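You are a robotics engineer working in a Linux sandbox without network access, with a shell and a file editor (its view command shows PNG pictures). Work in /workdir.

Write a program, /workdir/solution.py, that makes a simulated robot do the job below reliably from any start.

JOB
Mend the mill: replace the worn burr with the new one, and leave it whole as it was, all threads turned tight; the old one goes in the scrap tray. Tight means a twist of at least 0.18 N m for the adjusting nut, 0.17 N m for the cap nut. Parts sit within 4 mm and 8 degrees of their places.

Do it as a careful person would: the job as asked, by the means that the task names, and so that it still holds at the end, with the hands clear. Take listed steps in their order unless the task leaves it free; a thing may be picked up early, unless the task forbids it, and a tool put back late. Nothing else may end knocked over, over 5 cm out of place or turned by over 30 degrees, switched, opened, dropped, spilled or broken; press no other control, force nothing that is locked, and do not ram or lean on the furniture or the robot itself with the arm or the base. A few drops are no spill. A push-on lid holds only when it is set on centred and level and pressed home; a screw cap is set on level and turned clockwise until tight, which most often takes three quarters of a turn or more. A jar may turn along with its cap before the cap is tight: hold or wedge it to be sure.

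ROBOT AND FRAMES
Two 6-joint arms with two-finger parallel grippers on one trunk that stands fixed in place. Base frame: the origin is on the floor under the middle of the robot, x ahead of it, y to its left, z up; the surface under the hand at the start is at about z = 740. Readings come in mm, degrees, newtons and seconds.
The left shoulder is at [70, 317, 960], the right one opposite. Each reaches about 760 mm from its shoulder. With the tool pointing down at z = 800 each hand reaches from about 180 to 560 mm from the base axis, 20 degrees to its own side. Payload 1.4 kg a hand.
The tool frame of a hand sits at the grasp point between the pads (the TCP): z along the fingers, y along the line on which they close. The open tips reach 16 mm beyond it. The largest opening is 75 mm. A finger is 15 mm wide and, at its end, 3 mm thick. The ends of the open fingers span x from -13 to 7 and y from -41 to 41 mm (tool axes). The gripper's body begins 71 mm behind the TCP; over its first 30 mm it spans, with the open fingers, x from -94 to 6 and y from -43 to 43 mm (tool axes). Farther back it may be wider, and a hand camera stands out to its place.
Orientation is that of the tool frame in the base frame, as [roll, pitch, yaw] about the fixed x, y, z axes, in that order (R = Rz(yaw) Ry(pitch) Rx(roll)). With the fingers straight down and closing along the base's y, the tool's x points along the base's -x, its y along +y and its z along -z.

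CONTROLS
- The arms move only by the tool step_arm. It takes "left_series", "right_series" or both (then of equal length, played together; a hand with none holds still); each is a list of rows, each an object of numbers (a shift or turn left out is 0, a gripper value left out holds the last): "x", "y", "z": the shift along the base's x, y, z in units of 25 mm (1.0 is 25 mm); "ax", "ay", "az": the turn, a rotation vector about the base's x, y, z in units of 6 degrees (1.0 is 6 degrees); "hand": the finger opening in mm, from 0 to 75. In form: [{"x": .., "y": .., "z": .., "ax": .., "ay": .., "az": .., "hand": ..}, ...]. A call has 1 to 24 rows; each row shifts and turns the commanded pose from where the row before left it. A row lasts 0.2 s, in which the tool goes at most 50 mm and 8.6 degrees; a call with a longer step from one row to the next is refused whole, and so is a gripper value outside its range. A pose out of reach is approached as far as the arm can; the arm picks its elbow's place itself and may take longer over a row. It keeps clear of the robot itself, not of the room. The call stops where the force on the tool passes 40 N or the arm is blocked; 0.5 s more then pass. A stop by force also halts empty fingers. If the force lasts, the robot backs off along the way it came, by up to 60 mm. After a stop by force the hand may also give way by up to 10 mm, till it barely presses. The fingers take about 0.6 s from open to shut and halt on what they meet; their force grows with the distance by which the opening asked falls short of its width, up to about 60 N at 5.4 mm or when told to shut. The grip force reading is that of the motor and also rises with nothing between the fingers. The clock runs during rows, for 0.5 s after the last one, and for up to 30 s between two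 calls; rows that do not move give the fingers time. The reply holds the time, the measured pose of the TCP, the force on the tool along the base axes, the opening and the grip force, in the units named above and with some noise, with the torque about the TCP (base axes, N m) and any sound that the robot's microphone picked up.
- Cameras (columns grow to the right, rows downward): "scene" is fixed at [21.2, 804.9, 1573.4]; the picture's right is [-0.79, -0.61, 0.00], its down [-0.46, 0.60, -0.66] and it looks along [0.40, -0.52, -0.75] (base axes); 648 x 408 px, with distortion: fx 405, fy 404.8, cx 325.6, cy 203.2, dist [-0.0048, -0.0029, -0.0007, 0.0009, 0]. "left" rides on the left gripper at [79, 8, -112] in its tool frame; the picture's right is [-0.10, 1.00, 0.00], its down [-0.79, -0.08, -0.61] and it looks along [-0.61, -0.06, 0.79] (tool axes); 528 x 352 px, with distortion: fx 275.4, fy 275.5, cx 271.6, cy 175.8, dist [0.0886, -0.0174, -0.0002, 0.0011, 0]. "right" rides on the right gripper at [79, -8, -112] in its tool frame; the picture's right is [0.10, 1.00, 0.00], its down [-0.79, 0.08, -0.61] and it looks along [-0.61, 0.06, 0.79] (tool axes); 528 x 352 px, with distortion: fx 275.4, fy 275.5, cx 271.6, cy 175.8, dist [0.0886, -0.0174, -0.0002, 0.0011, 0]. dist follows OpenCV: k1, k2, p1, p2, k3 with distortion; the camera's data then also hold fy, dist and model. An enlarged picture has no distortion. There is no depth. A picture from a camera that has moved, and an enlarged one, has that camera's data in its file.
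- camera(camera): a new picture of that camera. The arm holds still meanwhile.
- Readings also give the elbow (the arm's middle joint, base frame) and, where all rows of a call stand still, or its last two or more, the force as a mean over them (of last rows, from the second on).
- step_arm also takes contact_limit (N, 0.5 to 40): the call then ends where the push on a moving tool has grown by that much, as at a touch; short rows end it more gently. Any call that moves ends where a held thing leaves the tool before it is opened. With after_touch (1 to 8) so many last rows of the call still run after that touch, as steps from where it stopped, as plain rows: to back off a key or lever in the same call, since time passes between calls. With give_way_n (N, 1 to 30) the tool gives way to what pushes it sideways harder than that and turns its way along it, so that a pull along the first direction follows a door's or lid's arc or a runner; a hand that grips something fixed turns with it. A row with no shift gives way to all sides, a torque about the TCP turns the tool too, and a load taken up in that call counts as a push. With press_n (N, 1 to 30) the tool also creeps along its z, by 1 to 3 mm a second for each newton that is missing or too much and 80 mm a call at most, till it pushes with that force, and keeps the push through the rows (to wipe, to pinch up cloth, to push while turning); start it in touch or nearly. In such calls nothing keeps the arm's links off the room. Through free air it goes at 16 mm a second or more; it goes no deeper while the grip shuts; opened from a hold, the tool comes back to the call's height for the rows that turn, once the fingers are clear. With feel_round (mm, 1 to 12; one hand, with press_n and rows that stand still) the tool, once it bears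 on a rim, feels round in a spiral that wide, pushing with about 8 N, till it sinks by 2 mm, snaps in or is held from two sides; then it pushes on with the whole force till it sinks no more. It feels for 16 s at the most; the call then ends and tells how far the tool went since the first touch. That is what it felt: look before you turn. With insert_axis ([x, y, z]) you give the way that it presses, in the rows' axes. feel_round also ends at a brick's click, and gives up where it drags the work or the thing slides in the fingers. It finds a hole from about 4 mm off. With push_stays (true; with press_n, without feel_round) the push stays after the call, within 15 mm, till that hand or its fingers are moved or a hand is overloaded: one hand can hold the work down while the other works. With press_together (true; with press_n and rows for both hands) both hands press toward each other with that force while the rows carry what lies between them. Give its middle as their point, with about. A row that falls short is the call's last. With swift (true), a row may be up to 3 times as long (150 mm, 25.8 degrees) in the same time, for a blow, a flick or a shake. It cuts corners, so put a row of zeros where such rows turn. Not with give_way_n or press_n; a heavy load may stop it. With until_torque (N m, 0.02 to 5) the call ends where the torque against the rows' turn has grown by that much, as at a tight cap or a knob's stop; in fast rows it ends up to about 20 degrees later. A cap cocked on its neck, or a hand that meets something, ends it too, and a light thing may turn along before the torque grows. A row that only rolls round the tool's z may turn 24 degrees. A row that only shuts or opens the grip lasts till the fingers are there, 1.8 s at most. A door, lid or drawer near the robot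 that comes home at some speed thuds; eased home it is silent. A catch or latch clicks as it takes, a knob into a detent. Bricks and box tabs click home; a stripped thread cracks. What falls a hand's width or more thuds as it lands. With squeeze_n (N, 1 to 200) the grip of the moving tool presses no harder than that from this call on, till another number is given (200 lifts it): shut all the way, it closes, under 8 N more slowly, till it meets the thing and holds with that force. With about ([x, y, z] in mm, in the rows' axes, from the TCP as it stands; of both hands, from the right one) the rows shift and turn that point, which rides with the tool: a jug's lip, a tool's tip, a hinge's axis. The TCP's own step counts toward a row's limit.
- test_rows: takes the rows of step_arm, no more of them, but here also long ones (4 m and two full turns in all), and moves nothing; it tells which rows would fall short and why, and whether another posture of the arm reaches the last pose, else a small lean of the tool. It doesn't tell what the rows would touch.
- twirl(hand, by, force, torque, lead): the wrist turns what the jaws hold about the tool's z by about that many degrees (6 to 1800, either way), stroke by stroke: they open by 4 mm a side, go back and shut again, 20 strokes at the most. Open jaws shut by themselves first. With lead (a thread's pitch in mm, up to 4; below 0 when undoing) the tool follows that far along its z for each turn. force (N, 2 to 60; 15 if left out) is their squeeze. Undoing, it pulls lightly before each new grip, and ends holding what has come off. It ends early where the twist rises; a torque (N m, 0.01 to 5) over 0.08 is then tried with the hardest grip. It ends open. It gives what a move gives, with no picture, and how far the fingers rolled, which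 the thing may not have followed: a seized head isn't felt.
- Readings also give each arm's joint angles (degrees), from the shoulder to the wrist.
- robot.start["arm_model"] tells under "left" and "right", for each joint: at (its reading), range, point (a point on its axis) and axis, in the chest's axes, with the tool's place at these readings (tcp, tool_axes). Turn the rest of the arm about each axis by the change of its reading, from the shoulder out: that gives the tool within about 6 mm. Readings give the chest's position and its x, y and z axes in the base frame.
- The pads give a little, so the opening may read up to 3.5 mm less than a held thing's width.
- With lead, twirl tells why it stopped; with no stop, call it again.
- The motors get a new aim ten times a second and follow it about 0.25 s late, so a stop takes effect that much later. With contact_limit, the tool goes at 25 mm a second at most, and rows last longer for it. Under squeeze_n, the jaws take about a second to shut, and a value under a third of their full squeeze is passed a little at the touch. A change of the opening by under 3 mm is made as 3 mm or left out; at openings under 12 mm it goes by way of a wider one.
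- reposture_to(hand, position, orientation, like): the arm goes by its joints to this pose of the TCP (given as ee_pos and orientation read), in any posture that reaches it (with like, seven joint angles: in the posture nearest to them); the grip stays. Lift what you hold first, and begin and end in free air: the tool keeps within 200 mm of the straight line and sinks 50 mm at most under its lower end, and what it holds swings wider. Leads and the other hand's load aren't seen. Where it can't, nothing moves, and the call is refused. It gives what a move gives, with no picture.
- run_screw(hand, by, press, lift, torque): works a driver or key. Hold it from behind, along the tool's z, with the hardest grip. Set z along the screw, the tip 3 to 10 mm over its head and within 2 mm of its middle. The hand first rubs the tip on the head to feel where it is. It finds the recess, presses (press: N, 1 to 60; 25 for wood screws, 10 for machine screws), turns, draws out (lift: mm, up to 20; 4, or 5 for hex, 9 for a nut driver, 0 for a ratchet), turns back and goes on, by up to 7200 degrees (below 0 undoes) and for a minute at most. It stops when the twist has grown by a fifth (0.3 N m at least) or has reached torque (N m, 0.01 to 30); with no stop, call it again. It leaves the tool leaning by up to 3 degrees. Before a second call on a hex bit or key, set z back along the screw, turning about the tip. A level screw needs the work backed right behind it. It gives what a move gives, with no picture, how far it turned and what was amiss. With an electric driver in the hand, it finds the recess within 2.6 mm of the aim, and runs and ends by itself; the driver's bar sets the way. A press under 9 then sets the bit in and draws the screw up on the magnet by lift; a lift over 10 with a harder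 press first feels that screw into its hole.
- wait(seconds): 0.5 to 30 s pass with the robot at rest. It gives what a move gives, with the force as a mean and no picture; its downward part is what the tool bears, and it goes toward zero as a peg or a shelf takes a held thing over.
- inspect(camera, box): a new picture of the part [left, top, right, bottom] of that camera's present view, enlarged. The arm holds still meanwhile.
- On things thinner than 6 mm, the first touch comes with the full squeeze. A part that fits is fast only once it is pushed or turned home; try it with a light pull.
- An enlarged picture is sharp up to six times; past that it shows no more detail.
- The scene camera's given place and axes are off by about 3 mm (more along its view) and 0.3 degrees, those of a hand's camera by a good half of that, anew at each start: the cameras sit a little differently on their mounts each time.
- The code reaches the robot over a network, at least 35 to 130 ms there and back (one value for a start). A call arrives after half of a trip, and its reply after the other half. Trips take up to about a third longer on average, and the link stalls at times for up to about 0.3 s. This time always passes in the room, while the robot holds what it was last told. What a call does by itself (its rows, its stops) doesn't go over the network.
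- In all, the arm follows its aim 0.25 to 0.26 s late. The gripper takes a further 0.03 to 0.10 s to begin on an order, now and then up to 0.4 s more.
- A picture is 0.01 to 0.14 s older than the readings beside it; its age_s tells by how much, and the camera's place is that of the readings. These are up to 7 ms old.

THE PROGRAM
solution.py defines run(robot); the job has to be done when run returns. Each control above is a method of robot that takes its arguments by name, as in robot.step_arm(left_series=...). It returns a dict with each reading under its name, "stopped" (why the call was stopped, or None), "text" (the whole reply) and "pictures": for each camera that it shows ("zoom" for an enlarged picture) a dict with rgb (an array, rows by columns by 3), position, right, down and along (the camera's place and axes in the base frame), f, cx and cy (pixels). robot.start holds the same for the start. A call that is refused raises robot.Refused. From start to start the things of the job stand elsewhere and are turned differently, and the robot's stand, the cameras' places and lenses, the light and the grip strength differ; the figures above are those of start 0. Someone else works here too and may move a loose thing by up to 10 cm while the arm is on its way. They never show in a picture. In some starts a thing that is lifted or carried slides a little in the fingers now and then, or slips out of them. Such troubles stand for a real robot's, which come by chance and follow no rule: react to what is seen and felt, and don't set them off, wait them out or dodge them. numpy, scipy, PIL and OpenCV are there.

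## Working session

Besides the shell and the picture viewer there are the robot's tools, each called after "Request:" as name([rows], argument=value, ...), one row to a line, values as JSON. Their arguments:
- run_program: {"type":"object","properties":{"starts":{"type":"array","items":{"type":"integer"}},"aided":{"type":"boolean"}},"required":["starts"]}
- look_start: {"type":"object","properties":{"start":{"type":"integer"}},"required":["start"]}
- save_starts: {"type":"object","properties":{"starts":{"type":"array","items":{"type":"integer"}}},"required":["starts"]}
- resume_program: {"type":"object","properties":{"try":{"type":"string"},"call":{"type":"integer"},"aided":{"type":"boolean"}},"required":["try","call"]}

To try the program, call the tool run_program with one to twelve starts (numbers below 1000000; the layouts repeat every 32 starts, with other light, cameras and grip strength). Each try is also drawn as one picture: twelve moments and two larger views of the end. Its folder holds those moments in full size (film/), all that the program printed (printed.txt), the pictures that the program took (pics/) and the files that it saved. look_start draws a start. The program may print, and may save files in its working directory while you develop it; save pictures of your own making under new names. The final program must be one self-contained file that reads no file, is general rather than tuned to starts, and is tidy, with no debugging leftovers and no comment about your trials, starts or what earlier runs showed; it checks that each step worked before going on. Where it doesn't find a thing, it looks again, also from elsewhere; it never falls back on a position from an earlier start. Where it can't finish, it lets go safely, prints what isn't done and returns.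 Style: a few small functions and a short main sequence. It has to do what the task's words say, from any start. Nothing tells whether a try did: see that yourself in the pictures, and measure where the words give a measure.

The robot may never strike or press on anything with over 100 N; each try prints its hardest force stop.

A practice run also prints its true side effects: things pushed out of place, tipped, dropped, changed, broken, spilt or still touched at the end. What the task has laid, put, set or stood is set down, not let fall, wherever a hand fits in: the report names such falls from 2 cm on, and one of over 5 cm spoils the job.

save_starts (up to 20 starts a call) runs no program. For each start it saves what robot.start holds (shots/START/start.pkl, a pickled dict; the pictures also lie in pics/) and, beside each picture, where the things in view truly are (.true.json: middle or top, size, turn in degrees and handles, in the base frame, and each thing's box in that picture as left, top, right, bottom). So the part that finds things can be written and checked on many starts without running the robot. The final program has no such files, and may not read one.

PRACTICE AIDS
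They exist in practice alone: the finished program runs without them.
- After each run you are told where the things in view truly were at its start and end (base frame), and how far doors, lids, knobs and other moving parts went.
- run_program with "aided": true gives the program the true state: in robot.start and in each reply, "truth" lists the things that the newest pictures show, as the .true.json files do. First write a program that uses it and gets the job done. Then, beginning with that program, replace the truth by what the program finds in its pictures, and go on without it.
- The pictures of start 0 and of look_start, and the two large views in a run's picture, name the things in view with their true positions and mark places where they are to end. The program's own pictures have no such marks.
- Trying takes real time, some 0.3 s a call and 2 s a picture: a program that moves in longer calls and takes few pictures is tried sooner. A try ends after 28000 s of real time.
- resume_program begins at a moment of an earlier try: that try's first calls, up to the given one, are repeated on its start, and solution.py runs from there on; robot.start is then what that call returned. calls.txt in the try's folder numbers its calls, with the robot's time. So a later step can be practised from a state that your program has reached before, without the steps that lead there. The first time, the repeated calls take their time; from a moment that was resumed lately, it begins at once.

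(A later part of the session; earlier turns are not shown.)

```bash
cd /workdir; sed -n 1,420p dev/core.py
```

```text
"""Replaces the worn burr of a coffee mill."""
from collections import namedtuple

import cv2
import numpy as np
from numpy.linalg import inv, norm
from scipy.spatial import cKDTree
from scipy.spatial.transform import Rotation

UP = np.array([0, 0, 1.0])
TABLE = 740.0
GRID = np.stack(np.meshgrid(np.arange(120, 800, 4), np.arange(-700, 760, 4), TABLE), -1)[:, :, 0]  # places on the table
PINCH = np.array([-0.5, 0, 12])  # where the fingertips take a part, in the tool frame
PLAY = 0.2  # degrees by which a joint's error changes from one pose to another
EYE = np.array([79, 7.6, -112.7])  # the left hand's camera, in the tool frame


class Trouble(Exception):
    """The job cannot go on."""


class Setback(Trouble):
    """A step did not work out, and is worth another go."""


# ---------------------------------------------------------------- geometry

def turn(vector):
    return cv2.Rodrigues(np.radians(np.array(vector, float)))[0]


def turn_of(R):
    return np.degrees(Rotation.from_matrix(R).as_rotvec())


def frame(place=(0, 0, 0), R=np.eye(3)):
    T = np.eye(4)
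    T[:3, :3], T[:3, 3] = R, place
    return T


def apply(T, points):
    return np.asarray(points, float) @ T[:3, :3].T + T[:3, 3]


def unit(v):
    return v / np.maximum(norm(v, axis=-1, keepdims=True), 1e-9)


def difference(A, B):
    """The shift and the turn that take pose B to pose A."""
    return np.r_[A[:3, 3] - B[:3, 3], turn_of(A[:3, :3] @ B[:3, :3].T)]


def raised(T, height):
    return frame(height * UP) @ T


def wrap(angle):
    return (angle + 180) % 360 - 180


def yaw_of(T):
    return np.degrees(np.arctan2(T[1, 0], T[0, 0]))


def upright(place, yaw):
    return frame(place, turn(yaw * UP))


def turned(T, by, about):
    """The pose turned round the vertical through a point."""
    return upright(about, by) @ frame(-about) @ T


def between(A, B, count):
    """Poses of the hand that take its fingertips straight from A to B."""
    start = A @ frame(PINCH)
    return [frame(start[:3, 3] + w[:3], turn(w[3:]) @ start[:3, :3]) @ frame(-PINCH)
            for w in np.linspace(0, difference(B @ frame(PINCH), start), count + 1)[1:]]


def pinch(point, heading, lean):
    """The hand's pose with its fingertips at a point, leaning ahead from straight down."""
    R = turn(heading * UP) @ turn([0, 180 - lean, 0])
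    return frame(point - R @ PINCH, R)


# ---------------------------------------------------------------- shapes

def line(a, b, gap):
    count = max(2, int(norm(b - a) / gap))
    return a + np.linspace(0.08, 0.92, count)[:, None] * (b - a), np.tile(unit(b - a), (count, 1))


class Lathe:
    """A turned body. Its section runs counter-clockwise through corners (radius, z, rounding);
    a corner given without a rounding shows no edge."""

    def __init__(self, *corners, at=(0, 0, 0)):
        self.at, self.corners = np.array(at, float), np.array([c[:2] for c in corners], float)
        self.foot = self.corners[:, 1].min()
        normals = unit(np.roll(self.corners, -1, 0) - self.corners)[:, ::-1] * [1, -1]
        self.rings, section = [], []
        for corner, before, after in zip(corners, np.roll(normals, 1, 0), normals):
            rounding = sum(corner[2:])
            centre = corner[:2] - rounding * (before + after) / (1 + before @ after)
            section += [centre + rounding * unit(n) for n in np.linspace(before, after, 5)]
            if corner[2:]:
                self.rings.append((centre, rounding, unit(before + after), unit(before + after) @ after))
        section = np.int32((np.array(section) - [0, self.foot]) * 10 + [0.5, 5.5])
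        solid = cv2.fillPoly(np.zeros(section.max(0)[::-1] + 5, np.uint8), [section], 1)
        self.solid = cv2.erode(solid, np.ones((5, 5))) > 0

    def holds(self, points):
        x, y, z = np.moveaxis(points - self.at, -1, 0)
        rows, columns = self.solid.shape
        return self.solid[np.int32(np.clip((z - self.foot) * 10 + 5.5, 0, rows - 1)),
                          np.int32(np.minimum(np.hypot(x, y) * 10 + 0.5, columns - 1))]

    def edges(self, eye, gap):
        eye = eye - self.at
        for (r, z), rounding, middle, spread in self.rings:
            a = np.linspace(0, 2 * np.pi, max(12, int(2 * np.pi * r / gap)), endpoint=False)
            out = np.c_[np.cos(a), np.sin(a), 0 * a]
            n = unit(np.c_[eye[2] - z + 0 * a, r - out @ eye])
            n *= np.sign(n @ middle)[:, None]
            rim = n @ middle > spread
            n[~rim] = middle
            points = self.at + out * (r + rounding * n[:, :1]) + UP * (z + rounding * n[:, 1:])
            shows = rim | (rounding < 0.7)
            yield points[shows], np.cross(UP, out)[shows]
        for (r0, z0), (r1, z1) in zip(self.corners, self.corners[1:]):
            if z1 - z0 >= 3:
                c = (r0 + (r1 - r0) / (z1 - z0) * (eye[2] - z0)) / np.hypot(*eye[:2])
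                for side in (1, -1) if abs(c) < 0.9 else ():
                    a = np.arctan2(eye[1], eye[0]) + side * np.arccos(c)
                    out = np.array([np.cos(a), np.sin(a), 0])
                    yield line(self.at + r0 * out + z0 * UP, self.at + r1 * out + z1 * UP, gap)


class Block:
    """A box with rounded edges."""

    def __init__(self, low, high, rounding):
        self.at, self.rounding = np.add(high, low) / 2, rounding
        self.half = np.subtract(high, low) / 2 - rounding

    def holds(self, points):
        return norm(np.maximum(np.abs(points - self.at) - self.half + 0.15, 0), axis=-1) <= self.rounding

    def edges(self, eye, gap):
        for k in np.flatnonzero(self.half > 8):
            along, u, v = np.roll(np.eye(3), -k, 0)
            for a, b in ((u, v), (u, -v), (-u, v), (-u, -v)):
                corner = self.at + (a + b) * self.half
                n = unit(np.cross(along, eye - corner))
                if (n @ a) * (n @ b) >= 0:
                    corner = corner + self.rounding * n * np.sign(n @ (a + b))
                    yield line(corner - along * self.half, corner + along * self.half, gap)


class Rim(Block):
    """The upper edge of a box that is open at the top."""

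    def holds(self, points):
        return super().holds(points) & (np.abs(points - self.at) > self.half - 4)[..., :2].any(-1)


class Gripper:
    """The fingers at some opening, as their own camera sees them; swollen by a margin in what they hide."""
    OUTLINE = np.array([(5.4, 16.1, -30), (5.4, 8, -11.4), (5.4, 3.1, 15.8), (5.4, 0.3, 15.8), (-8.1, 0.3, 15.8),
                        (-36.2, 0.3, -25)])

    def __init__(self, opening, margin=0.8):
        self.half, self.margin = opening / 2, margin

    def holds(self, points):
        x, y, z, m = points[..., 0], np.abs(points[..., 1]) - self.half, points[..., 2], self.margin
        thickness = np.interp(z, (-50, -11.4, 15.8), (26, 8, 3.1))
        finger = (z < 15.8 + m) & (x < 5.4 + m) & (x > 0.69 * z - 19 - m) & (y > -m) & (y < thickness + m)
        return finger | ((z < -55) & (x < 10))

    def edges(self, eye, gap):
        for side in (1, -1):
            path = (self.OUTLINE + [0, self.half, 0]) * [1, side, 1]
            yield from (line(a, b, gap) for a, b in zip(path, path[1:]))


class Placed:
    """Shapes at a pose. Unless shown, they only hide what lies behind them."""

    def __init__(self, shapes, pose, shown=False):
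        self.shapes, self.pose, self.shown = shapes, pose, shown

    def holds(self, points):
        local = apply(inv(self.pose), points)
        return np.any([shape.holds(local) for shape in self.shapes], 0)

    def edges(self, eye, gap):
        for shape in self.shapes if self.shown else ():
            for points, along in shape.edges(apply(inv(self.pose), eye), gap):
                yield apply(self.pose, points), along @ self.pose[:3, :3].T


class Thing:
    """Something to find or to handle. Its pose is that of the middle of its foot.

    radius, middle: its size and half its height;  colour, period: its patch, and the turn that leaves it alike;
    seat, mouth: the heights in the mill of its place, and of the start of its thread;
    hold, width, squeeze: how high, how wide and how hard it is pinched."""

    def __init__(self, name, shapes, radius, middle, colour='other', period=0, seat=0, mouth=0, pitch=0,
                 hold=0, width=0, squeeze=30):
        self.name, self.shapes, self.radius, self.middle = name, shapes, radius, middle * UP
        self.colour, self.period, self.seat, self.mouth, self.pitch = colour, period, seat, mouth or seat, pitch
        self.hold, self.width, self.squeeze = hold * UP, width, squeeze
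        lattice = np.mgrid[-68:101:4, -68:69:4, 1:166:4].reshape(3, -1).T
        self.solid = lattice[np.any([shape.holds(lattice) for shape in shapes], 0)]


MILL = Thing('mill', [
    Block((-68.1, -68.1, 1.3), (68.1, 68.1, 12.3), 0.6), Block((-53.5, -53.5, 5), (53.5, 53.5, 69), 1),
    Block((-59.9, -59.9, 67), (59.9, 59.9, 75.3), 2.5),
    Lathe((16, 76), (30, 76), (30, 92), (46, 107), (49.05, 107.2, 1), (49.05, 110, 1), (45, 110), (26, 93), (16, 93)),
    Lathe((0, 110), (5, 110), (5, 123, 0), (4, 124), (4, 151, 0), (3, 152), (3, 164, 0), (2, 165, 0), (0, 165))],
    75, 60, 'brown', 90)
TRAY = Thing('scrap tray', [Rim((-65, -50, 19), (65, 50, 22), 1.4)], 48, 15, 'red', 180)
BURR = [Lathe((5.5, 0), (15, 0, 0.3), (15, 2.5), (9.3, 15.3), (9, 15.8), (9, 25.8, 1), (5.5, 25.8, 0))]
NEW, WORN = (Thing(name, BURR, 15, 11, seat=78, hold=22, width=18, squeeze=25) for name in ('new burr', 'worn burr'))
SPACER = Thing('spacer', [Lathe((5.5, 0), (9, 0, 0.9), (9, 9, 0.9), (5.5, 9, 1))], 10, 5, seat=104, hold=6.3, width=18, squeeze=25)
NUT = Thing('adjusting nut', [Lathe((5.5, 0), (16.1, 0.4, 0), (16.1, 8.5), (16, 8.8), (16, 10, 0.8), (5.5, 10, 0))],
            16, 5, seat=113, mouth=122, pitch=1.5, hold=6.3, width=32)
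COVER = Thing('cover', [Lathe((4.6, 0), (48, 0), (49, 1.3, 0), (22.05, 19.1, 0), (11.05, 19.1, 0), (11.05, 30.8, 0.9),
                              (4.6, 30.8, 0))], 45, 10, seat=110, hold=26, width=22)
CRANK = Thing('crank', [
    Lathe((4.5, 0), (10, 0, 0.8), (10, 12, 0.8), (4.5, 12, 0)), Block((8, -5.9, 6.7), (86, 5.9, 11), 0.8),
    Lathe((0, 6), (8.8, 6), (8.8, 11), (7.5, 12), (12.85, 24.3, 10), (12.85, 34.4, 10), (8.5, 40.8, 2), (0, 40.8), at=(86, 0, 0))],
    12, 6, period=360, seat=141, hold=7, width=20, squeeze=50)
CAP = Thing('cap nut', [Lathe((0, 0), (12, 0.2, 0), (12, 13, 0), (9.05, 16.8, 0), (4, 19.2, 0), (0, 19.5))],
            13, 10, seat=153, mouth=159, pitch=1, hold=8, width=24)
TIP = 165  # the height of the shaft's end
KNOB = np.array([86, 0, 30])  # on the crank
SAG = frame(1.5 * UP, turn([0, 10, 0]))  # how the crank hangs on the shaft without the cap nut


# ---------------------------------------------------------------- seeing

Fit = namedtuple('Fit', 'pose quality count change spread')


class View:
    """A picture and the pose of the camera that took it. Its screens are placed shapes that hide things."""

    def __init__(self, picture, correction=np.eye(4)):
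        axes = Rotation.from_matrix(np.array([picture['right'], picture['down'], picture['along']]).T).as_matrix()
        self.picture, self.screens = picture, []
        self.pose = correction @ frame(picture['position'], axes)
        self.rgb = cv2.GaussianBlur(picture['rgb'].astype(np.float32), (0, 0), 0.8)
        self.tone = self.rgb @ np.float32([[0.33, 2, -0.5], [0.33, -2, -0.5], [0.33, 0, 1]])
        self.size = np.array(self.rgb.shape[1::-1])

    def pixels(self, points):
        p, c = self.picture, apply(inv(self.pose), points)
        x, y = np.moveaxis(c[..., :2] / np.maximum(c[..., 2:], 1), -1, 0)
        k1, k2, p1, p2, _ = p.get('dist', np.zeros(5))
        r = np.minimum(x * x + y * y, 2)
        g = 1 + r * (k1 + r * k2)
        x, y = x * g + 2 * p1 * x * y + p2 * (r + 2 * x * x), y * g + p1 * (r + 2 * y * y) + 2 * p2 * x * y
        return np.stack([p['f'] * x + p['cx'], p.get('fy', p['f']) * y + p['cy']], -1)

    def shows(self, points, screens=()):
        pixels = self.pixels(points)
        seen = ((pixels > 3) & (pixels < self.size - 4)).all(-1)
        sight = (self.pose[:3, 3] - points[seen])[:, None]
        length = norm(sight, axis=-1, keepdims=True)
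        steps = np.concatenate([np.geomspace(0.6, 150, 44)[:, None] / length, 1 - np.arange(90, 160, 4)[:, None] / length], 1)
        rays = points[seen][:, None] + sight * np.clip(steps, 0.6 / length, 1)
        seen[seen] = ~Placed([*self.screens, *screens], np.eye(4)).holds(rays).any(-1)
        return seen

    def masks(self):
        """Where the picture shows the green table top, something else, the mill's brown and the tray's red."""
        red, green, blue = np.moveaxis(self.rgb / (self.rgb.sum(-1, keepdims=True) + 15), -1, 0)
        greenness = (2 * green - red - blue) * (green > red)
        bare = greenness > 0.72 * np.median(np.r_[0.1, greenness[greenness > 0.07]])
        tray = red - green > 0.25
        return {'bare': bare, 'other': ~bare & ~tray, 'brown': (red - green > 0.06) & (green > 0.22), 'red': tray}

    def blobs(self, colour, height, radius):
        """The places on the table that show a patch of that colour and size, the clearest first."""
        centres = GRID + height * UP
        pixels, depth = self.pixels(centres), apply(inv(self.pose), centres)[..., 2:]
        mask, size = np.float32(self.masks()[colour]), radius * self.picture['f'] / np.maximum(depth, 1)
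        score = sum(weight * sample(mask, pixels + size * scale * np.array([np.cos(a), np.sin(a)])) / 12
                    for scale, weight in ((0.3, 0.4), (0.7, 0.6), (1.7, -1)) for a in np.radians(range(0, 360, 30)))
        score = cv2.blur(score * ((pixels > 0) & (pixels < self.size)).all(-1), (3, 3))
        places = []
        while score.max() > 0.35 and len(places) < 6:
            places.append(GRID.reshape(-1, 3)[score.argmax()])
            score[norm(GRID - places[-1], axis=-1) < 3 * radius] = 0
        return places

    def outline(self, shapes, T):
        """The edge points of the shapes that show at pose T, and the edges' normals in the picture."""
        eye = apply(inv(T), self.pose[:3, 3])
        edges = [edge for shape in shapes for edge in shape.edges(eye, 3.5 * norm(eye) / self.picture['f'])]
        points, along = map(np.vstack, zip(*edges))
        seen = self.shows(apply(T, points), [Placed(shapes, T)])
        points, along = points[seen], along[seen]
        return points, unit(self.pixels(apply(T, points + 0.1 * along)) - self.pixels(apply(T, points)))[:, ::-1] * [1, -1]

    def nearest_edges(self, pixels, normals, span):
        """How far along each normal the picture has an edge, and how clear that edge is (0 to 1)."""
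        d = np.arange(-span - 1, span + 1.1, 0.5)
        n = normals[:, None]
        at = pixels[:, None] + n * d[:, None]
        step = sum(sample(self.tone, at + 0.8 * n + beside) - sample(self.tone, at - 0.8 * n + beside)
                   for beside in np.multiply.outer((-1.5, 0, 1.5), n[..., ::-1] * [1, -1]))
        g = norm(step, axis=-1) / 3 / (sample(self.tone, at)[..., 0].mean(1, keepdims=True) + 25)
        peaks = (g[:, 1:-1] >= g[:, :-2]) & (g[:, 1:-1] > g[:, 2:])
        best = np.argmax(peaks * g[:, 1:-1] * np.exp(-(d[1:-1] / span) ** 2), 1) + 1
        a, b, c = (g[np.arange(len(g)), best + k] for k in (-1, 0, 1))
        return d[best] + np.clip((a - c) / np.minimum(a - 2 * b + c, -1e-6), -2, 2) / 4, peaks.any(1) * b * b / (b * b + 0.01)

    def best_shift(self, pixels, normals, reach):
        """The shift, up to reach pixels, that lays the most outline points on edges that run their way."""
        stride = max(1, reach / 18)
        tone = cv2.GaussianBlur(self.tone, (0, 0), stride / 2)
        light = 80 * (cv2.blur(tone[..., 0], (7, 7))[..., None] + 25) / stride
        steps = np.arange(-reach, reach + 0.1, stride)
        shifts = np.stack(np.meshgrid(steps, steps), -1).reshape(-1, 2)
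        gx, gy = (sample(cv2.Sobel(tone, -1, k, 1 - k, ksize=5) / light, pixels + shifts[:, None]) for k in (1, 0))
        nx, ny = normals[:, :1], normals[:, 1:]
        match = np.maximum(norm(gx * nx + gy * ny, axis=-1) - norm(gx * ny - gy * nx, axis=-1), 0)
        return shifts[np.argmax((match / (match + 0.08)).mean(1))]

    def fit(self, shapes, guess, spread, pivot=(0, 0, 0), reach=0, change=np.zeros(6)):
        """Moves the shapes from a guessed pose, up to reach mm off, onto the picture's edges.
        Spread is the guess's covariance: shifts and turns about the pivot, in the shapes' own axes."""
        def pose(change):
            return guess @ frame(pivot + change[:3], turn(change[3:])) @ frame(np.negative(pivot))

        trust, reach = inv(spread), reach * self.picture['f'] / norm(apply(guess, pivot) - self.pose[:3, 3])
        for spans in ([0] * int(reach > 0), [20, 14] * int(len(shapes) > 3), [10, 8, 6], [4, 3, 2], [2, 1.5, 1.5]):
            points, normals = self.outline(shapes, pose(change))
            if len(points) < 15:
                return Fit(guess, 0, 0, np.zeros(6), spread)
            pixels = self.pixels(apply(pose(change), points))
            J = np.array([((self.pixels(apply(pose(change + e / 100), points)) - pixels) * normals).sum(1) * 100
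                          for e in np.eye(6)]).T
            for span in spans:
                pixels = self.pixels(apply(pose(change), points))
                if span:
                    (offsets, clear), scale = self.nearest_edges(pixels, normals, span), max(0.5, span / 3)
                else:
                    offsets, clear, scale = normals @ self.best_shift(pixels, normals, reach), np.ones(len(J)), 2
                step = np.zeros(6)
                for width in scale * np.array([3, 1.5, 1, 1, 1]):
                    weights = clear / (1 + ((offsets - J @ step) / width) ** 2) * min(1, 40 / len(J)) * 4
                    after = inv(J.T @ (weights[:, None] * J) + trust)
                    step = after @ (J.T @ (weights * offsets) - trust @ change)
                change = change + step
        on_edge = (clear > 0.25) & (np.abs(offsets - J @ step) < 1.2)
        self.last = dict(u=pixels, ok=on_edge)
        return Fit(pose(change), on_edge.mean(), on_edge.sum(), change, after)

    def recognise(self, shapes, guesses, spread, pivot, reach):
        """The best fit from several guesses."""
        best = max((self.fit(shapes, guess, spread, pivot, reach) for guess in guesses), key=lambda fit: fit.quality)
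        return max(best, self.fit(shapes, best.pose, spread, pivot), key=lambda fit: fit.quality)

    def refine(self, shapes, guess, spread, pivot, reach):
        """The fit from one guess; if that is poor, the best from several starts around it."""
        best = self.fit(shapes, guess, spread, pivot, reach)
        for start in np.random.default_rng(0).multivariate_normal(np.zeros(6), spread, 5):
            if best.quality < 0.74 and best.count:
                best = max(best, self.fit(shapes, guess, spread, pivot, reach, start), key=lambda fit: fit.quality)
        return best


def sample(image, pixels):
    x, y = np.moveaxis(np.float32(pixels), -1, 0)
    return cv2.remap(image, x, y, cv2.INTER_LINEAR, borderMode=cv2.BORDER_REPLICATE)


def give(shift, tilt, yaw=None):
    """A covariance of poses from their likely errors in mm and degrees."""
    return np.diag(np.square([*np.broadcast_to(shift, 3), tilt, tilt, tilt if yaw is None else yaw]))


# ---------------------------------------------------------------- the arm

def series(rows, opening=None):
    grip = {} if opening is None else {'hand': float(opening)}
    return [dict(zip(('x', 'y', 'z', 'ax', 'ay', 'az'), (row / np.repeat([25, 6], 3)).tolist()), **grip) for row in rows]


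class Arm:
    """One arm. It learns from its camera how far its readings are off, and moves by true poses."""
    JOINTS = [0, 1, 3, 4, 5, 6]

    def __init__(self, robot, side):
        self.robot, self.side, self.sign = robot, side, 1 if side == 'left' else -1
        self.bias = np.zeros(3)
        self.note(robot.start)
        self.wide = View(robot.start['pictures'][side], inv(self.read))
        eye = EYE * [1, self.sign, 1]
        self.bias, self.wide.pose[:3, 3] = self.read[:3, :3] @ (self.wide.pose[:3, 3] - eye), eye
        self.note(robot.start)
        model, chest = robot.start['arm_model'][side], np.array(robot.start['chest position'])
        self.zero, self.range, points, axes = (np.array(model[key])[self.JOINTS] for key in ('at', 'range', 'point', 'axis'))
        self.points, self.axes = points + chest, unit(axes)
        self.tool = frame(model['tcp'] + chest, Rotation.from_matrix(np.transpose(model['tool_axes'])).as_matrix())
        # The errors: joint offsets, joint play, and shifts of the base and of the tool.
        self.errors, self.spread = np.zeros(18), np.diag(np.square([3.0] * 6 + [PLAY] * 6 + [25, 25, 4, 4, 4, 4]))
        self.mount, self.calibrated = np.eye(4), False

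    def __getitem__(self, name):
        return np.array(self.reading[f'{self.side}_{name}'])
```

```bash
cd /workdir; sed -n 420,760p dev/core.py
```

```text
        return np.array(self.reading[f'{self.side}_{name}'])

    def note(self, reading):
        self.reading = reading
        self.read = frame(self['ee_pos'] + self.bias, Rotation.from_euler('xyz', self['orientation'], degrees=True).as_matrix())

    def chain(self, joints, errors):
        """The hand's pose at these joint readings, and how it shifts and turns with each joint."""
        T, points, axes = frame(errors[12:15]), [], []
        for point, axis, angle in zip(self.points, self.axes, joints - self.zero + errors[:6] + errors[6:12]):
            points.append(apply(T, point))
            axes.append(T[:3, :3] @ axis)
            R = turn(axis * angle)
            T = T @ frame(point - R @ point, R)
        T = T @ self.tool @ frame(errors[15:])
        return T, np.c_[np.radians(np.cross(axes, T[:3, 3] - points)), axes].T

    def solve(self, pose, joints, errors):
        """The joint readings for a pose, found from those given; None where it is out of reach."""
        for _ in range(25):
            T, J = self.chain(joints, errors)
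            miss = difference(pose, T)
            if norm(miss) < 0.02:
                return joints
            step = np.linalg.solve(J.T @ J + 0.002 * np.eye(6), J.T @ miss)
            joints = joints + step * min(1, 25 / np.abs(step).max())
        return None

    def joints(self):
        rough = self['joint angles'][self.JOINTS]
        T, J = self.chain(rough, np.zeros(18))
        return rough + np.linalg.solve(J.T @ J + 0.002 * np.eye(6), J.T @ difference(self.read, T))

    def pose(self):
        return self.chain(self.joints(), self.errors)[0]

    def call(self, control, **arguments):
        self.note(getattr(self.robot, control)(**arguments))
        return self.reading

    def play(self, rows, opening=None, **options):
        """Runs rows of shifts (mm) and turns (degrees); tells why they stopped, if they did."""
        for k in range(0, len(rows), 24):
            if self.call('step_arm', **{f'{self.side}_series': series(rows[k:k + 24], opening)}, **options)['stopped']:
                return self.reading['stopped']

    def rows(self, poses):
        """One row for each true pose."""
        joints, aims = self.joints(), [self.read]
        for pose in poses:
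            joints = self.solve(pose, joints, self.errors)
            if joints is None:
                raise Setback(f'the {self.side} arm cannot reach {pose[:3, 3].round()}')
            aims.append(self.chain(joints, np.zeros(18))[0])
        return [difference(b, a) for a, b in zip(aims, aims[1:])]

    def go(self, pose, speed=40, within=None, **options):
        """Goes straight to a true pose, at so many mm a row; with within, corrects till it is that near."""
        for attempt in range(7 if within else 1):
            now = self.pose()
            shift, angle = norm(difference(pose @ frame(PINCH), now @ frame(PINCH)).reshape(2, 3), axis=1)
            if attempt and max(shift, angle) < within:
                break
            rows = self.rows(between(now, pose, int(max(shift / speed, angle / 7)) + 1))
            stopped = self.play(np.multiply(rows, 0.8 if attempt else 1), **options)
            if stopped:
                raise Setback(stopped)

    def circle(self, by, about, rise=0, **options):
        """Turns the hand round the vertical through a point; tells how far it got, and whether it was stopped."""
        start, count = self.pose(), int(abs(by) / 7) + 1
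        stopped = self.play(self.rows(raised(turned(start, by * k / count, about), rise * k / count)
                                      for k in range(1, count + 1)), **options)
        return difference(self.pose(), start)[5], stopped

    def bearing(self, point):
        x, y, _ = point - self.points[0] - self.errors[12:15]
        return np.degrees(np.arctan2(y, x))

    def distance(self, points):
        return norm((points - self.points[0] - self.errors[12:15])[..., :2], axis=-1)

    def reaches(self, pose):
        joints = self.solve(pose, np.r_[-self.bearing(pose[:3, 3]), self.zero[1:]], self.errors)
        return joints is not None and (np.abs(joints[:, None] - self.range.mean(1)[:, None]) < np.diff(self.range) / 2 - 3).all() \
            and joints[2] + min(self.errors[2], 0) > 40

    def spares_robot(self, poses):
        """Whether the hand can go through these poses without meeting the robot itself."""
        reply = self.robot.test_rows(**{f'{self.side}_series': series(self.rows(poses))})
        return not reply.get(f'{self.side} hand would fall short')

    def above(self, pose):
        """The pose at travelling height, drawn in as far as the reach demands."""
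        high = raised(pose, max(TABLE + 225 - apply(pose, PINCH)[2], 0))
        inward = turn(self.bearing(pose[:3, 3]) * UP) @ [-1, 0, 0]
        return next(filter(self.reaches, (frame(back * inward) @ high for back in range(0, 250, 15))), high)

    def travel(self, pose, opening=None):
        self.go(self.above(self.pose()))
        self.go(self.above(pose), opening=opening)
        self.go(pose, 25)

    def lookout(self, radius, bearing):
        """A high pose from which the hand's camera sees much of the table."""
        place = self.points[0] * [1, 1, 0] + turn(self.sign * bearing * UP) @ [radius, 0, TABLE + 260]
        return pinch(place, self.sign * bearing, radius / 11 - 16)

    def grip(self, opening, squeeze=30):
        self.play([np.zeros(6)], opening, squeeze_n=squeeze)

    def look(self, point=None, radius=0):
        """A picture from the hand's camera; with a point, enlarged to that radius around it."""
        if point is None:
            picture = self.robot.camera(camera=self.side)['pictures'][self.side]
        else:
            point = apply(inv(self.pose() @ self.mount), point)
            half = np.array([1.5, 1]) * np.clip(radius * self.wide.picture['f'] / norm(point - self.wide.pose[:3, 3]), 30, 170)
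            middle = np.clip(self.wide.pixels(point), half, self.wide.size - half)
            box = np.int32(np.r_[middle - half, middle + half]).tolist()
            picture = self.robot.inspect(camera=self.side, box=box)['pictures']['zoom']
        view = View(picture)
        self.read = view.pose @ inv(self.wide.pose)
        view.pose = self.pose() @ self.mount @ self.wide.pose
        view.screens.append(Placed([Gripper(self['gripper_width'])], self.pose()))
        return view

    def find_mount(self, view):
        """Corrects the camera's place on the hand by where the fingers show."""
        fit = view.fit([Gripper(self['gripper_width'], -1)], np.eye(4), give(2.5, 0.1), reach=5)
        if fit.quality > 0.8:
            self.mount = inv(fit.pose)
        return fit.quality > 0.8

    def calibrate(self, view, shapes, T, pivot=(0, 0, 130)):
        """Corrects the arm's errors by where the view shows shapes that are known to be at pose T."""
        spread = self.spread.copy()
        spread[6:12], spread[:, 6:12] = 0, 0
        spread[6:12, 6:12] = np.eye(6) * PLAY ** 2
        hand, J = self.chain(self.joints(), self.errors)
        H = np.hstack([J, J, np.eye(6, 3), np.eye(6, 3) @ hand[:3, :3]])
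        H[:3] += np.radians(np.cross(H[3:].T, apply(T, pivot) - hand[:3, 3])).T
        H = -np.kron(np.eye(2), T[:3, :3].T) @ H
        far = norm(apply(T, pivot) - view.pose[:3, 3]) > 230
        expected = H @ spread @ H.T + (give(3, 1) if far else give(0.2, 0.03))
        fit = view.refine(shapes, T, expected, pivot, min(45, 3 * np.sqrt(expected.diagonal().max())))
        if fit.quality < 0.62 or fit.count < (120 if far else 50):
            return False
        self.maha = np.sqrt(fit.change @ inv(expected) @ fit.change)
        gain = spread @ H.T @ inv(expected)
        play, self.errors[6:12] = self.errors[6:12].copy(), 0
        self.errors += gain @ (fit.change + H[:, 6:12] @ play)
        self.spread = spread - gain @ (expected - fit.spread) @ gain.T
        self.calibrated = True
        return True


# ---------------------------------------------------------------- the job

LOOKOUTS = [(260, -20), (260, -50), (260, 12), (260, 45), (170, 0), (170, -40), (390, -35), (390, -10), (390, -55), (390, 20)]
REST = (260, 45)
LEANS = (15, 20, 10, 25, 5, 30, 0, 35, 40, 44, 48, 51)
SPAN = 50  # half of a turning stroke, in degrees
HAND = np.array([(82, 0, -120, 32), (-44, 22, -100, 52), (-44, -22, -100, 52), (-44, 0, -170, 50), (-44, 0, -240, 48),
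                 (-22, 26, -48, 28), (-22, -26, -48, 28), (-9, 24, -15, 17), (-9, -24, -15, 17),
                 (-1, 19, 9, 9), (-1, -19, 9, 9)])  # balls that enclose the hand: x, y, z, radius


class Job:
    """What is known of the table, and the steps of the work."""

    def __init__(self, robot):
        self.arms = [Arm(robot, side) for side in ('left', 'right')]
        self.arm = self.arms[0]  # the one in use
        self.loose = {}  # the poses of the things on the table
        self.stack = {part: frame(part.seat * UP) for part in (WORN, SPACER, NUT, COVER, CRANK, CAP)}  # the poses on the mill
        self.held = {}  # the pose in the hand
        self.bare = np.zeros(GRID.shape[:2], bool)
        self.crank_yaw = None

    def pose(self, thing):
        if thing in self.held:
            return self.arm.pose() @ self.held[thing]
        return self.loose[MILL] @ self.stack[thing] if thing in self.stack else self.loose[thing]

    def note(self, thing, pose, where):
        """Keeps a thing's pose among the loose, the stacked or the held."""
        for poses in (self.loose, self.stack, self.held):
            poses.pop(thing, None)
        base = self.loose[MILL] if where is self.stack else self.arm.pose() if where is self.held else np.eye(4)
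        where[thing] = inv(base) @ pose

    def others(self, *things):
        known = [*self.loose, *self.held, *(self.stack if MILL in self.loose else ())]
        return [other for other in known if other not in things]

    def use(self, arm):
        if arm is not self.arm:
            self.arm.travel(self.arm.lookout(*REST))
            self.arm = arm

    # ------------------------------------------------------------ finding things

    def screens(self, *things):
        return [Placed(other.shapes, self.pose(other)) for other in self.others(*things)]

    def look(self, point, radius, *things):
        """An enlarged view of some things, screened by all the others."""
        view = self.arm.look(point, radius)
        view.screens += self.screens(*things)
        return view

    def mill_shapes(self):
        return MILL.shapes + [Placed(part.shapes, pose, part is COVER) for part, pose in self.stack.items()]

    def sight_mill(self):
        """Calibrates the arm on the mill, if that shows where it should."""
        point = apply(self.loose[MILL], 110 * UP)
        radius = 45 + 0.15 * norm(point - apply(self.arm.pose(), EYE)) + 35 * (COVER in self.held)
        view = self.look(point, radius, MILL, *self.stack)
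        return self.arm.calibrate(view, self.mill_shapes(), self.loose[MILL])

    def spot(self, thing, wide):
        """The pose of a thing that shows on the table in a wide view, else None."""
        hidden = [thing, *self.stack] if thing is MILL else [thing]
        shapes = self.mill_shapes() if thing is MILL else thing.shapes
        spread = give((20, 20, 4), 0.5, 10) if self.arm.calibrated else give(25, 4, 10)
        for place in wide.blobs(thing.colour, thing.middle[2], thing.radius):
            if thing.colour != 'other' or wide.shows(place + thing.middle[None], self.screens(thing))[0]:
                view = self.look(place + thing.middle, 12 + 1.8 * thing.radius, *hidden)
                guesses = [upright(place, yaw) for yaw in range(0, thing.period or 1, 12)]
                fit = view.recognise(shapes, guesses, spread, thing.middle, 6 + 0.5 * thing.radius)
                if fit.quality > 0.65 and fit.count > 40 + 1.5 * thing.radius:
                    return upright(fit.pose[:3, 3], yaw_of(fit.pose))

    def get_bearings(self):
        """Ties an arm that is not yet calibrated to the mill."""
        pose, first = self.spot(MILL, self.arm.look()), MILL not in self.loose
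        if pose is not None:
            self.loose.setdefault(MILL, raised(pose, TABLE - pose[2, 3]))
            self.arm.errors[12:14] = (self.loose[MILL] - pose)[:2, 3]
            if not self.sight_mill():
                self.arm.errors[12:14] = 0
                if first:
                    del self.loose[MILL]

    def scan(self, things):
        """Notes the bare table in view, and those of the things that show; returns the others."""
        if not self.arm.calibrated:
            self.get_bearings()
        if not self.arm.calibrated:
            return things
        self.sight_mill()
        wide = self.arm.look()
        bare = cv2.copyMakeBorder(np.float32(wide.masks()['bare'])[1:-1, 1:-1], 1, 1, 1, 1, cv2.BORDER_CONSTANT)
        self.bare |= sample(bare, wide.pixels(GRID)) > 0.5
        poses = {thing: self.spot(thing, wide) for thing in things}
        self.loose.update({thing: pose for thing, pose in poses.items() if pose is not None})
        return [thing for thing in things if poses[thing] is None]

    def find(self, thing):
        """Looks for a thing from where the hand is, then from one lookout after another."""
        last = self.loose[thing][:3, 3] if thing in self.loose else np.array([450, 0, TABLE])
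        lookouts = [(arm, arm.lookout(*lookout)) for arm in ([self.arm] if self.held else self.arms) for lookout in LOOKOUTS]
        lookouts.sort(key=lambda pair: norm(apply(pair[1], (-120, 0, 260)) - last) + 150 * (pair[0] is not self.arm))
        for arm, pose in [(self.arm, self.arm.pose()), *lookouts]:
            self.use(arm)
            arm.travel(pose, None if self.held else 0)
            if not self.scan([thing]):
                return
        raise Trouble(f'the {thing.name} is nowhere to be seen')

    def survey(self):
        """Finds the mill, the new burr, the tray and the free room; the arm nearer to the mill will work on it."""
        missing = [NEW, TRAY]
        for arm in self.arms:
            arm.find_mount(arm.wide)
            arm.travel(arm.lookout(*REST), 0)
        for arm in self.arms:
            self.use(arm)
            for lookout in LOOKOUTS[:4]:
                arm.go(arm.lookout(*lookout))
                missing = self.scan(missing)
        for thing in [MILL] * (MILL not in self.loose) + missing:
            self.find(thing)
        self.arms.sort(key=lambda arm: arm.distance(self.loose[MILL][:3, 3]))
        self.use(self.arms[0])
        self.survey_crank()
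        self.crank_yaw = yaw_of(self.stack[CRANK])

    def survey_crank(self):
        """Finds which way the crank points on the mill."""
        hub = apply(self.loose[MILL], CRANK.seat * UP)
        bearing, hanging = self.arm.bearing(hub), np.eye(4) if CAP in self.stack else SAG
        for back, aside in ((70, 0), (90, 20), (90, -20), (120, 0)):
            self.arm.travel(self.arm.above(pinch(hub + turn((bearing + aside) * UP) @ [-back, 0, 0], bearing + aside, 15)), 75)
            if self.sight_mill():
                guesses = [upright(hub, yaw) @ hanging for yaw in range(0, 360, 10)]
                fit = self.look(hub, 115, CRANK).recognise(CRANK.shapes, guesses, give(1, 3, 8), CRANK.middle, 0)
                if fit.quality > 0.65:
                    return self.note(CRANK, fit.pose, self.stack)
        raise Setback('the crank does not show on the mill')

    def measure(self, part, doubt):
        """Takes a close look at a part that should be within so many mm of its noted pose."""
        pose, on_mill = self.pose(part), part in self.stack
        if on_mill and not self.sight_mill():
            raise Setback('the mill is not where it was')
        view = self.look(apply(pose, 0.7 * part.hold), part.radius + 12 + 2 * doubt, part)
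        tilt = 3 if on_mill and part is CRANK else 0.4
        spread = give((0.5, 0.5, doubt) if on_mill else doubt, tilt, 4 if part.period else 0.01)
        fit = view.recognise(part.shapes, [pose], spread, part.middle, 0 if on_mill else 2 * doubt)
        if fit.quality < (0.4 if on_mill else 0.55):
            raise Setback(f'the {part.name} is not where it should be')
        self.note(part, fit.pose, self.stack if on_mill else self.loose)
        return norm((fit.pose - pose)[:3, 3])

    def check_grip(self, part):
        """Sees how a part sits in the fingers now; tells whether that was clear."""
        self.feel_grip(part)
        pose = self.pose(part)
        view = self.look(apply(pose, 0.7 * part.hold), part.radius + 14, part)
        yaw = 4 if part.period else 0.01
        firm = view.recognise(part.shapes, [pose], give(1.5, 1.5, yaw), part.hold, 2)
        slid = view.recognise(part.shapes, [pose @ upright(part.hold, 0) @ frame(R=turn([0, tilt, 0])) @ frame(-part.hold)
                                            for tilt in (0, -12, 12)], give((4, 1, 4), 8, yaw), part.hold, 7)
        fit = slid if slid.quality > firm.quality + 0.1 else firm
        if fit.quality > 0.55:
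            self.note(part, fit.pose, self.held)
        return fit.quality > 0.55

    def feel_grip(self, part):
        if not -4.5 < self.arm['gripper_width'] - part.width < 2:
            raise Setback(f'the {part.name} is not in the fingers')

    # ------------------------------------------------------------ planning

    def on_mill(self, pose):
        return norm((pose - self.loose[MILL])[:2, 3]) < 30

    def lift(self, pose):
```

```bash
cd /workdir; sed -n 760,1090p dev/core.py
```

```text
    def lift(self, pose):
        """How far a part has to rise from this pose before it may move sideways."""
        return TABLE + TIP + 15 - pose[2, 3] if self.on_mill(pose) else 40

    def obstacles(self, *things):
        return cKDTree(np.vstack([apply(self.pose(other), other.solid) for other in self.others(*things)]))

    def allows(self, arm, part, pose, grasp, obstacles):
        """Whether the arm can take or leave the part at this pose, touching nothing else."""
        low, near = pose @ grasp, raised(upright(pose[:3, 3], yaw_of(pose)) @ grasp, self.lift(pose))
        if self.on_mill(pose):
            ends = (-SPAN, SPAN) if part.pitch else (0,)
            return grasp[2, 2] < -0.8 and all(arm.reaches(turned(hand, by, pose[:3, 3])) for hand in (near, low) for by in ends)
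        if not (arm.reaches(low) and arm.reaches(near)):
            return False
        high = arm.above(near)
        balls = np.array([apply(hand, HAND[:, :3]) for hand in [low, *between(low, near, 2), *between(near, high, 8)]])
        if (obstacles.query(balls)[0] < HAND[:, 3] + 3).any():
            return False
        if balls[..., 0].min() < 240:
            self.use(arm)
            return arm.spares_robot([high, near, low])
        return True

    def stance(self, arm, part, pose, grasp, yaw=None, exact=False):
        """The pose turned so that the arm can work there: facing it, or with the part as near that yaw as may be."""
        facing = arm.bearing(pose[:3, 3]) - yaw_of(grasp) - 180
        yaw = facing if yaw is None else yaw
        yaws = sorted(facing + np.arange(-80, 81, 10), key=lambda other: abs(wrap(other - yaw)))
        obstacles = self.obstacles(part)
        poses = (turned(pose, other - yaw_of(pose), pose[:3, 3]) for other in [yaw] + yaws * (not exact))
        return next((pose for pose in poses if self.allows(arm, part, pose, grasp, obstacles)), None)

    def free_places(self, arm, part, grasp, taker):
        """Poses on the bare table where the arm can leave the part for the taker, the handiest first."""
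        room = 4 * cv2.distanceTransform(cv2.medianBlur(np.uint8(self.bare), 5), cv2.DIST_L2, 5)
        places, obstacles = GRID[::4, ::4][room[::4, ::4] > 55], self.obstacles(part)
        cost = np.maximum(*(np.abs(one.distance(places) - 360) for one in (arm, taker))) \
            + 0.2 * norm(places - self.loose[MILL][:3, 3], axis=1)
        for place in places[np.argsort(cost)]:
            for aside in (0, 25, -25):
                pose = upright(place, arm.bearing(place) + aside - yaw_of(grasp) - 180)
                body = apply(pose, part.solid)
                if sample(room, (body[None, :, :2] - GRID[0, 0, :2]) / 4).min() > 25 and obstacles.query(body)[0].min() > 40 \
                        and self.allows(arm, part, pose, grasp, obstacles) \
                        and (taker is arm or self.stance(taker, part, pose, pinch(part.hold, 0, 25)) is not None):
                    yield pose

    def destination(self, arm, part, grasp, goal, taker):
        """The pose at which the arm can leave the part at its goal (None for anywhere on the table), else None."""
        if goal is MILL:
            yaw = yaw_of(self.loose[MILL]) + self.crank_yaw if part is CRANK else None
            return self.stance(arm, part, raised(self.loose[MILL], part.seat), grasp, yaw)
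        if goal is TRAY:
            return self.stance(arm, part, raised(self.loose[TRAY], 4), grasp)
        return next(self.free_places(arm, part, grasp, taker), None)

    def plan(self, part, goal):
        """An arm, its grasp, and the poses at which it takes and leaves the part. Where no arm can take it
        to its goal, that is a place on the way; the goal that is reached comes last."""
        worker, pose = self.arms[0], self.pose(part)
        taker = min(self.arms, key=lambda arm: arm.distance(self.loose[TRAY][:3, 3])) if goal is TRAY else worker
        for reached in dict.fromkeys([goal, None]):
            for lean in LEANS:
                for arm in self.arms[:1 if part in self.stack or reached is MILL else 2]:
                    behind = part is CRANK and abs(wrap(yaw_of(pose) - arm.bearing(pose[:3, 3]))) > 90
                    grasp = pinch(part.hold, 180 * behind, lean)
                    fixed = part is CRANK and part in self.loose
                    source = self.stance(arm, part, pose, grasp, yaw_of(pose) if part is CRANK else None, fixed)
                    target = None if source is None else self.destination(arm, part, grasp, reached, taker)
                    if target is not None:
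                        return arm, grasp, source, target, reached
        raise Trouble(f'no arm can move the {part.name}')

    # ------------------------------------------------------------ handling

    def slide(self, part, line, step, end):
        """Steps the held part up or down the vertical through a pose, till its foot is that far above the pose
        or it resists. Returns its height, and how far the hand lags behind its aim."""
        lag, (x, y, height) = 0, (self.pose(part) - line)[:3, 3]
        while lag < 13 and (end - height) * step > 0:
            play = 0.8 / max(np.hypot(x, y), 0.8)
            self.arm.go(frame([x * play, y * play, height + step]) @ line @ inv(self.held[part]), 3)
            self.feel_grip(part)
            aim, (x, y, height) = height + step, (self.pose(part) - line)[:3, 3]
            lag = max(0, lag + (aim - height) * np.sign(step))
        return height, lag

    def ease(self, rise):
        self.arm.play([np.r_[rise * UP, 0, 0, 0] / 2] * 2)

    def close_on(self, part, squeeze):
        self.arm.grip(0, squeeze)
        self.feel_grip(part)

    def take(self, part, source, grasp):
        """Pinches a part and lifts it clear; a nut is unscrewed first."""
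        arm, on_mill = self.arm, part in self.stack
        if on_mill and part is CRANK:
            self.swing_crank(yaw_of(source))
        elif not part.period:
            self.note(part, turned(source, -SPAN * bool(on_mill and part.pitch), source[:3, 3]), self.stack if on_mill else self.loose)
        arm.travel(raised(self.pose(part) @ grasp, self.lift(source)), part.width + 14)
        if self.measure(part, 2 if on_mill else 8) > 12:
            raise Setback(f'the {part.name} has moved')
        arm.go(raised(self.pose(part) @ grasp, 20), 15, within=2)
        arm.go(self.pose(part) @ grasp, 6, within=1.5)
        self.measure(part, 2)
        if on_mill and part.pitch:
            return self.unscrew(part, yaw_of(source), grasp)
        arm.go(self.pose(part) @ grasp, 6, within=0.8)
        self.close_on(part, part.squeeze)
        if not self.draw_up(part):
            raise Setback(f'the {part.name} sticks')

    def draw_up(self, part):
        """Lifts the pinched part clear; tells whether it came."""
        pose, where = self.pose(part), self.stack if part in self.stack else self.loose
        line = upright(pose[:3, 3], yaw_of(pose))
        self.note(part, pose, self.held)
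        if where is self.stack:
            height, lag = self.slide(part, line, 6, 10)
            if lag >= 13:
                self.ease(-0.7 * lag)
                self.note(part, pose, where)
                return False
            self.slide(part, line, 10, self.lift(line) - 8)
        self.arm.go(raised(line, self.lift(line)) @ inv(self.held[part]), 6)
        self.check_grip(part)
        return True

    def let_go(self, part, where):
        pose = self.pose(part)
        self.arm.grip(part.width + 14)
        self.note(part, upright(pose[:3, 3], yaw_of(pose)), where)
        self.arm.go(raised(self.arm.pose(), self.lift(pose)), 10)

    def set_down(self, part, target):
        """Stands the held part on the table or in the tray."""
        self.arm.travel(raised(target, 40) @ inv(self.held[part]))
        self.check_grip(part)
        self.arm.go(raised(target, 18) @ inv(self.held[part]), 8)
        height, lag = self.slide(part, target, -5, -25)
        if height > 12 or lag < 13:
            self.bare[norm(GRID - target[:3, 3], axis=-1) < 20] = False
            raise Setback(f'the {part.name} does not come to stand')
        self.ease(0.5 * lag)
        self.let_go(part, self.loose)
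        self.measure(part, 4)

    def put_in_tray(self, part, target):
        self.arm.travel(raised(target, 90) @ inv(self.held[part]))
        if self.measure(TRAY, 12) > 35:
            raise Setback('the scrap tray has moved')
        self.set_down(part, upright(apply(self.loose[TRAY], 4 * UP), yaw_of(target)))

    def put_on(self, part, target):
        """Threads the held part on the shaft and lowers it to its seat; a nut is screwed tight."""
        line = turned(target, SPAN * bool(part.pitch), target[:3, 3])
        tip, bottom = TIP - part.seat, part.mouth - part.seat
        self.arm.travel(raised(line, tip + 15) @ inv(self.held[part]))
        for nudge in ((0, 0, 0), (0, 0, 0), (1, 0, 0), (-1, 0, 0)):
            self.arm.go(raised(line, tip + 15) @ inv(self.held[part]), 6)
            if not (self.sight_mill() and self.check_grip(part)):
                raise Setback(f'the {part.name} cannot be aimed at the shaft')
            self.arm.go(raised(line, tip + 6) @ inv(self.held[part]), 4, within=1)
            self.sight_mill()
            self.arm.go(raised(line, tip + 2) @ frame(nudge) @ inv(self.held[part]), 3, within=0.6)
            height, lag = self.slide(part, line, -5, bottom - 6)
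            if abs(height - bottom) < 2.5 and norm((self.pose(part) - line)[:2, 3]) < 3:
                break
            self.slide(part, line, 10, tip)
        else:
            raise Setback(f'the {part.name} does not go on the shaft')
        if part.pitch:
            return self.screw(part, yaw_of(target))
        self.ease(0.5 * lag)
        self.let_go(part, self.stack)
        self.note(part, line @ SAG if part is CRANK else line, self.stack)
        if self.measure(part, 2) > 3:
            raise Setback(f'the {part.name} is not down on its seat')

    # ------------------------------------------------------------ turning

    def regrip(self, nut, yaw, grasp, squeeze, look=False):
        """Opens the fingers, takes the hand round to that yaw and pinches the nut again."""
        self.arm.grip(nut.width + 11)
        self.note(nut, upright(self.axis(self.stack[nut][2, 3]), yaw), self.stack)
        if look:
            self.arm.go(raised(self.pose(nut) @ grasp, 1))
            self.measure(nut, 1.5)
            self.note(nut, upright(self.axis(np.clip(self.stack[nut][2, 3], nut.seat, nut.mouth)), yaw), self.stack)
        self.arm.go(self.pose(nut) @ grasp, within=1)
        self.close_on(nut, squeeze)

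    def axis(self, height):
        return apply(self.loose[MILL], height * UP)

    def twist(self, nut, by, press=0, **options):
        """Turns the pinched nut along its thread; tells whether a rise in the torque stopped it."""
        if press:
            self.ease(-press)
        done, stopped = self.arm.circle(by, self.axis(0), by / 360 * nut.pitch, **options)
        self.stack[nut][2, 3] += done / 360 * nut.pitch
        self.note(nut, turned(self.pose(nut), done, self.axis(0)), self.stack)
        return bool(stopped)

    def unscrew(self, nut, yaw, grasp):
        for stroke in range(45):
            self.regrip(nut, yaw - SPAN, grasp, 200 if stroke % 6 == 0 else 35, look=stroke % 6 == 5)
            self.twist(nut, 2 * SPAN)
            if self.stack[nut][2, 3] > nut.mouth - 0.1 * nut.pitch:
                self.stack[nut][2, 3] = nut.mouth
                if self.draw_up(nut):
                    if nut is CAP:
                        self.stack[CRANK] = upright(CRANK.seat * UP, yaw_of(self.stack[CRANK])) @ SAG
                    return
        raise Trouble(f'the {nut.name} does not come off')

    def screw(self, nut, yaw):
        """Runs the held nut down from the start of its thread, and tightens it."""
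        grasp = inv(self.held[nut])
        grasp = pinch(nut.hold, 0, np.degrees(np.arctan2(grasp[0, 2], -grasp[2, 2])))
        self.note(nut, upright(self.axis(nut.mouth), yaw + SPAN), self.stack)
        self.twist(nut, -2 * SPAN)
        self.ease(8)
        drag = []
        for stroke in range(45):
            self.regrip(nut, yaw + SPAN, grasp, 30, look=stroke % 6 == 3)
            press = 7 * (stroke < 4 or self.stack[nut][2, 3] > nut.mouth - nut.pitch)
            stopped = self.twist(nut, -2 * SPAN, press, until_torque=0.15)
            if not stopped:
                drag.append(self.arm['wrist_torque'][2])
                self.ease(press) if press else None
            if self.stack[nut][2, 3] < nut.seat + (1 if stopped else -0.5) and self.tighten(nut, yaw, grasp, np.median(drag)):
                break
        else:
            raise Trouble(f'the {nut.name} does not get tight')
        self.arm.grip(nut.width + 11)
        self.arm.go(raised(self.arm.pose(), self.lift(self.pose(nut))), 10)
        self.measure(nut, 2)
        if self.stack[nut][2, 3] > nut.seat + 1.5:
            raise Trouble(f'the {nut.name} jams above its seat')

    def tighten(self, nut, yaw, grasp, drag):
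        """Turns on in small steps till the torque stands well above what tight means, beyond the joints' own drag."""
        self.regrip(nut, yaw + SPAN, grasp, 200)
        start, torques = self.arm.pose(), [0]
        aims = self.arm.rows(turned(start, -by, self.axis(0)) for by in range(3, 2 * SPAN, 3))
        for row in aims:
            self.arm.play([row, np.zeros(6), np.zeros(6)])
            torques.append(self.arm['wrist_torque'][2] - drag)
            if np.mean(torques[-2:]) > 0.3:
                break
        return np.convolve(torques, [0.5, 0.5]).max() > 0.25

    def swing_crank(self, yaw):
        """Turns the loose crank by its knob till it points that way."""
        arm = self.arm
        for _ in range(6):
            self.survey_crank()
            by = wrap(yaw - yaw_of(self.pose(CRANK)))
            if abs(by) < 3.5:
                return
            by, knob = np.clip(by, -60, 60), apply(self.pose(CRANK), KNOB)
            hands = (pinch(knob, arm.bearing(knob) - by / 2, lean) for lean in (15, 20, 25, 30, 35, 40, 45))
            hand = next((hand for hand in hands if all(arm.reaches(raised(turned(hand, k * by, self.axis(0)), 45)) for k in (0, 1))), None)
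            if hand is None:
                break
            arm.travel(raised(hand, 45), 44)
            self.sight_mill()
            arm.go(hand, 8, within=1.5)
            arm.grip(0, 10)
            arm.circle(by, self.axis(0), 2)
            arm.grip(44)
            arm.go(raised(arm.pose(), 40), 10)
        raise Trouble('the crank cannot be turned to where it should point')

    # ------------------------------------------------------------ whole steps

    def recover(self, part):
        """Empties the hand after a setback, and finds the mill and the part again."""
        self.arm.call('wait', seconds=1)
        if part in self.held and abs(self.arm['gripper_width'] - part.width + 1) < 4:
            pose = self.pose(part)
            self.arm.go(raised(self.arm.pose(), max(self.lift(pose), 0)), 6)
            target = self.destination(self.arm, part, inv(self.held[part]), None, self.arm)
            if target is None:
                raise Trouble(f'there is no room to set the {part.name} down')
            return self.set_down(part, target)
        if part in self.held:
            pose = self.pose(part)
            if self.on_mill(pose) and pose[2, 3] < TABLE + TIP:
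                self.note(part, upright(self.axis(part.mouth), yaw_of(pose)), self.stack)
            else:
                self.note(part, upright([*pose[:2, 3], TABLE], 0), self.loose)
        self.arm.grip(part.width + 14)
        self.arm.go(raised(self.arm.pose(), max(self.lift(self.pose(part)), 0)), 10)
        self.find(MILL if part in self.stack else part)

    def move(self, part, goal=None):
        """Brings a part on the mill, in the tray or, without a goal, anywhere on the table."""
        for _ in range(8):
            try:
                arm, grasp, source, target, reached = self.plan(part, goal)
                self.use(arm)
                self.take(part, source, grasp)
                {MILL: self.put_on, TRAY: self.put_in_tray, None: self.set_down}[reached](part, target)
                if reached is goal:
                    return
            except Setback as setback:
                print(f'Another go: {setback}.')
                self.recover(part)
                if goal is TRAY:
                    self.find(TRAY)
        raise Trouble(f'the {part.name} could not be moved')


def run(robot):
    job = Job(robot)
    job.survey()
    for part in (CAP, CRANK, COVER, NUT, SPACER):
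        job.move(part)
    job.move(WORN, TRAY)
    for part in (NEW, SPACER, NUT, COVER, CRANK):
        job.move(part, MILL)
    job.swing_crank(yaw_of(job.loose[MILL]) + job.crank_yaw)
    job.move(CAP, MILL)
    job.arm.travel(job.arm.lookout(*REST))
```

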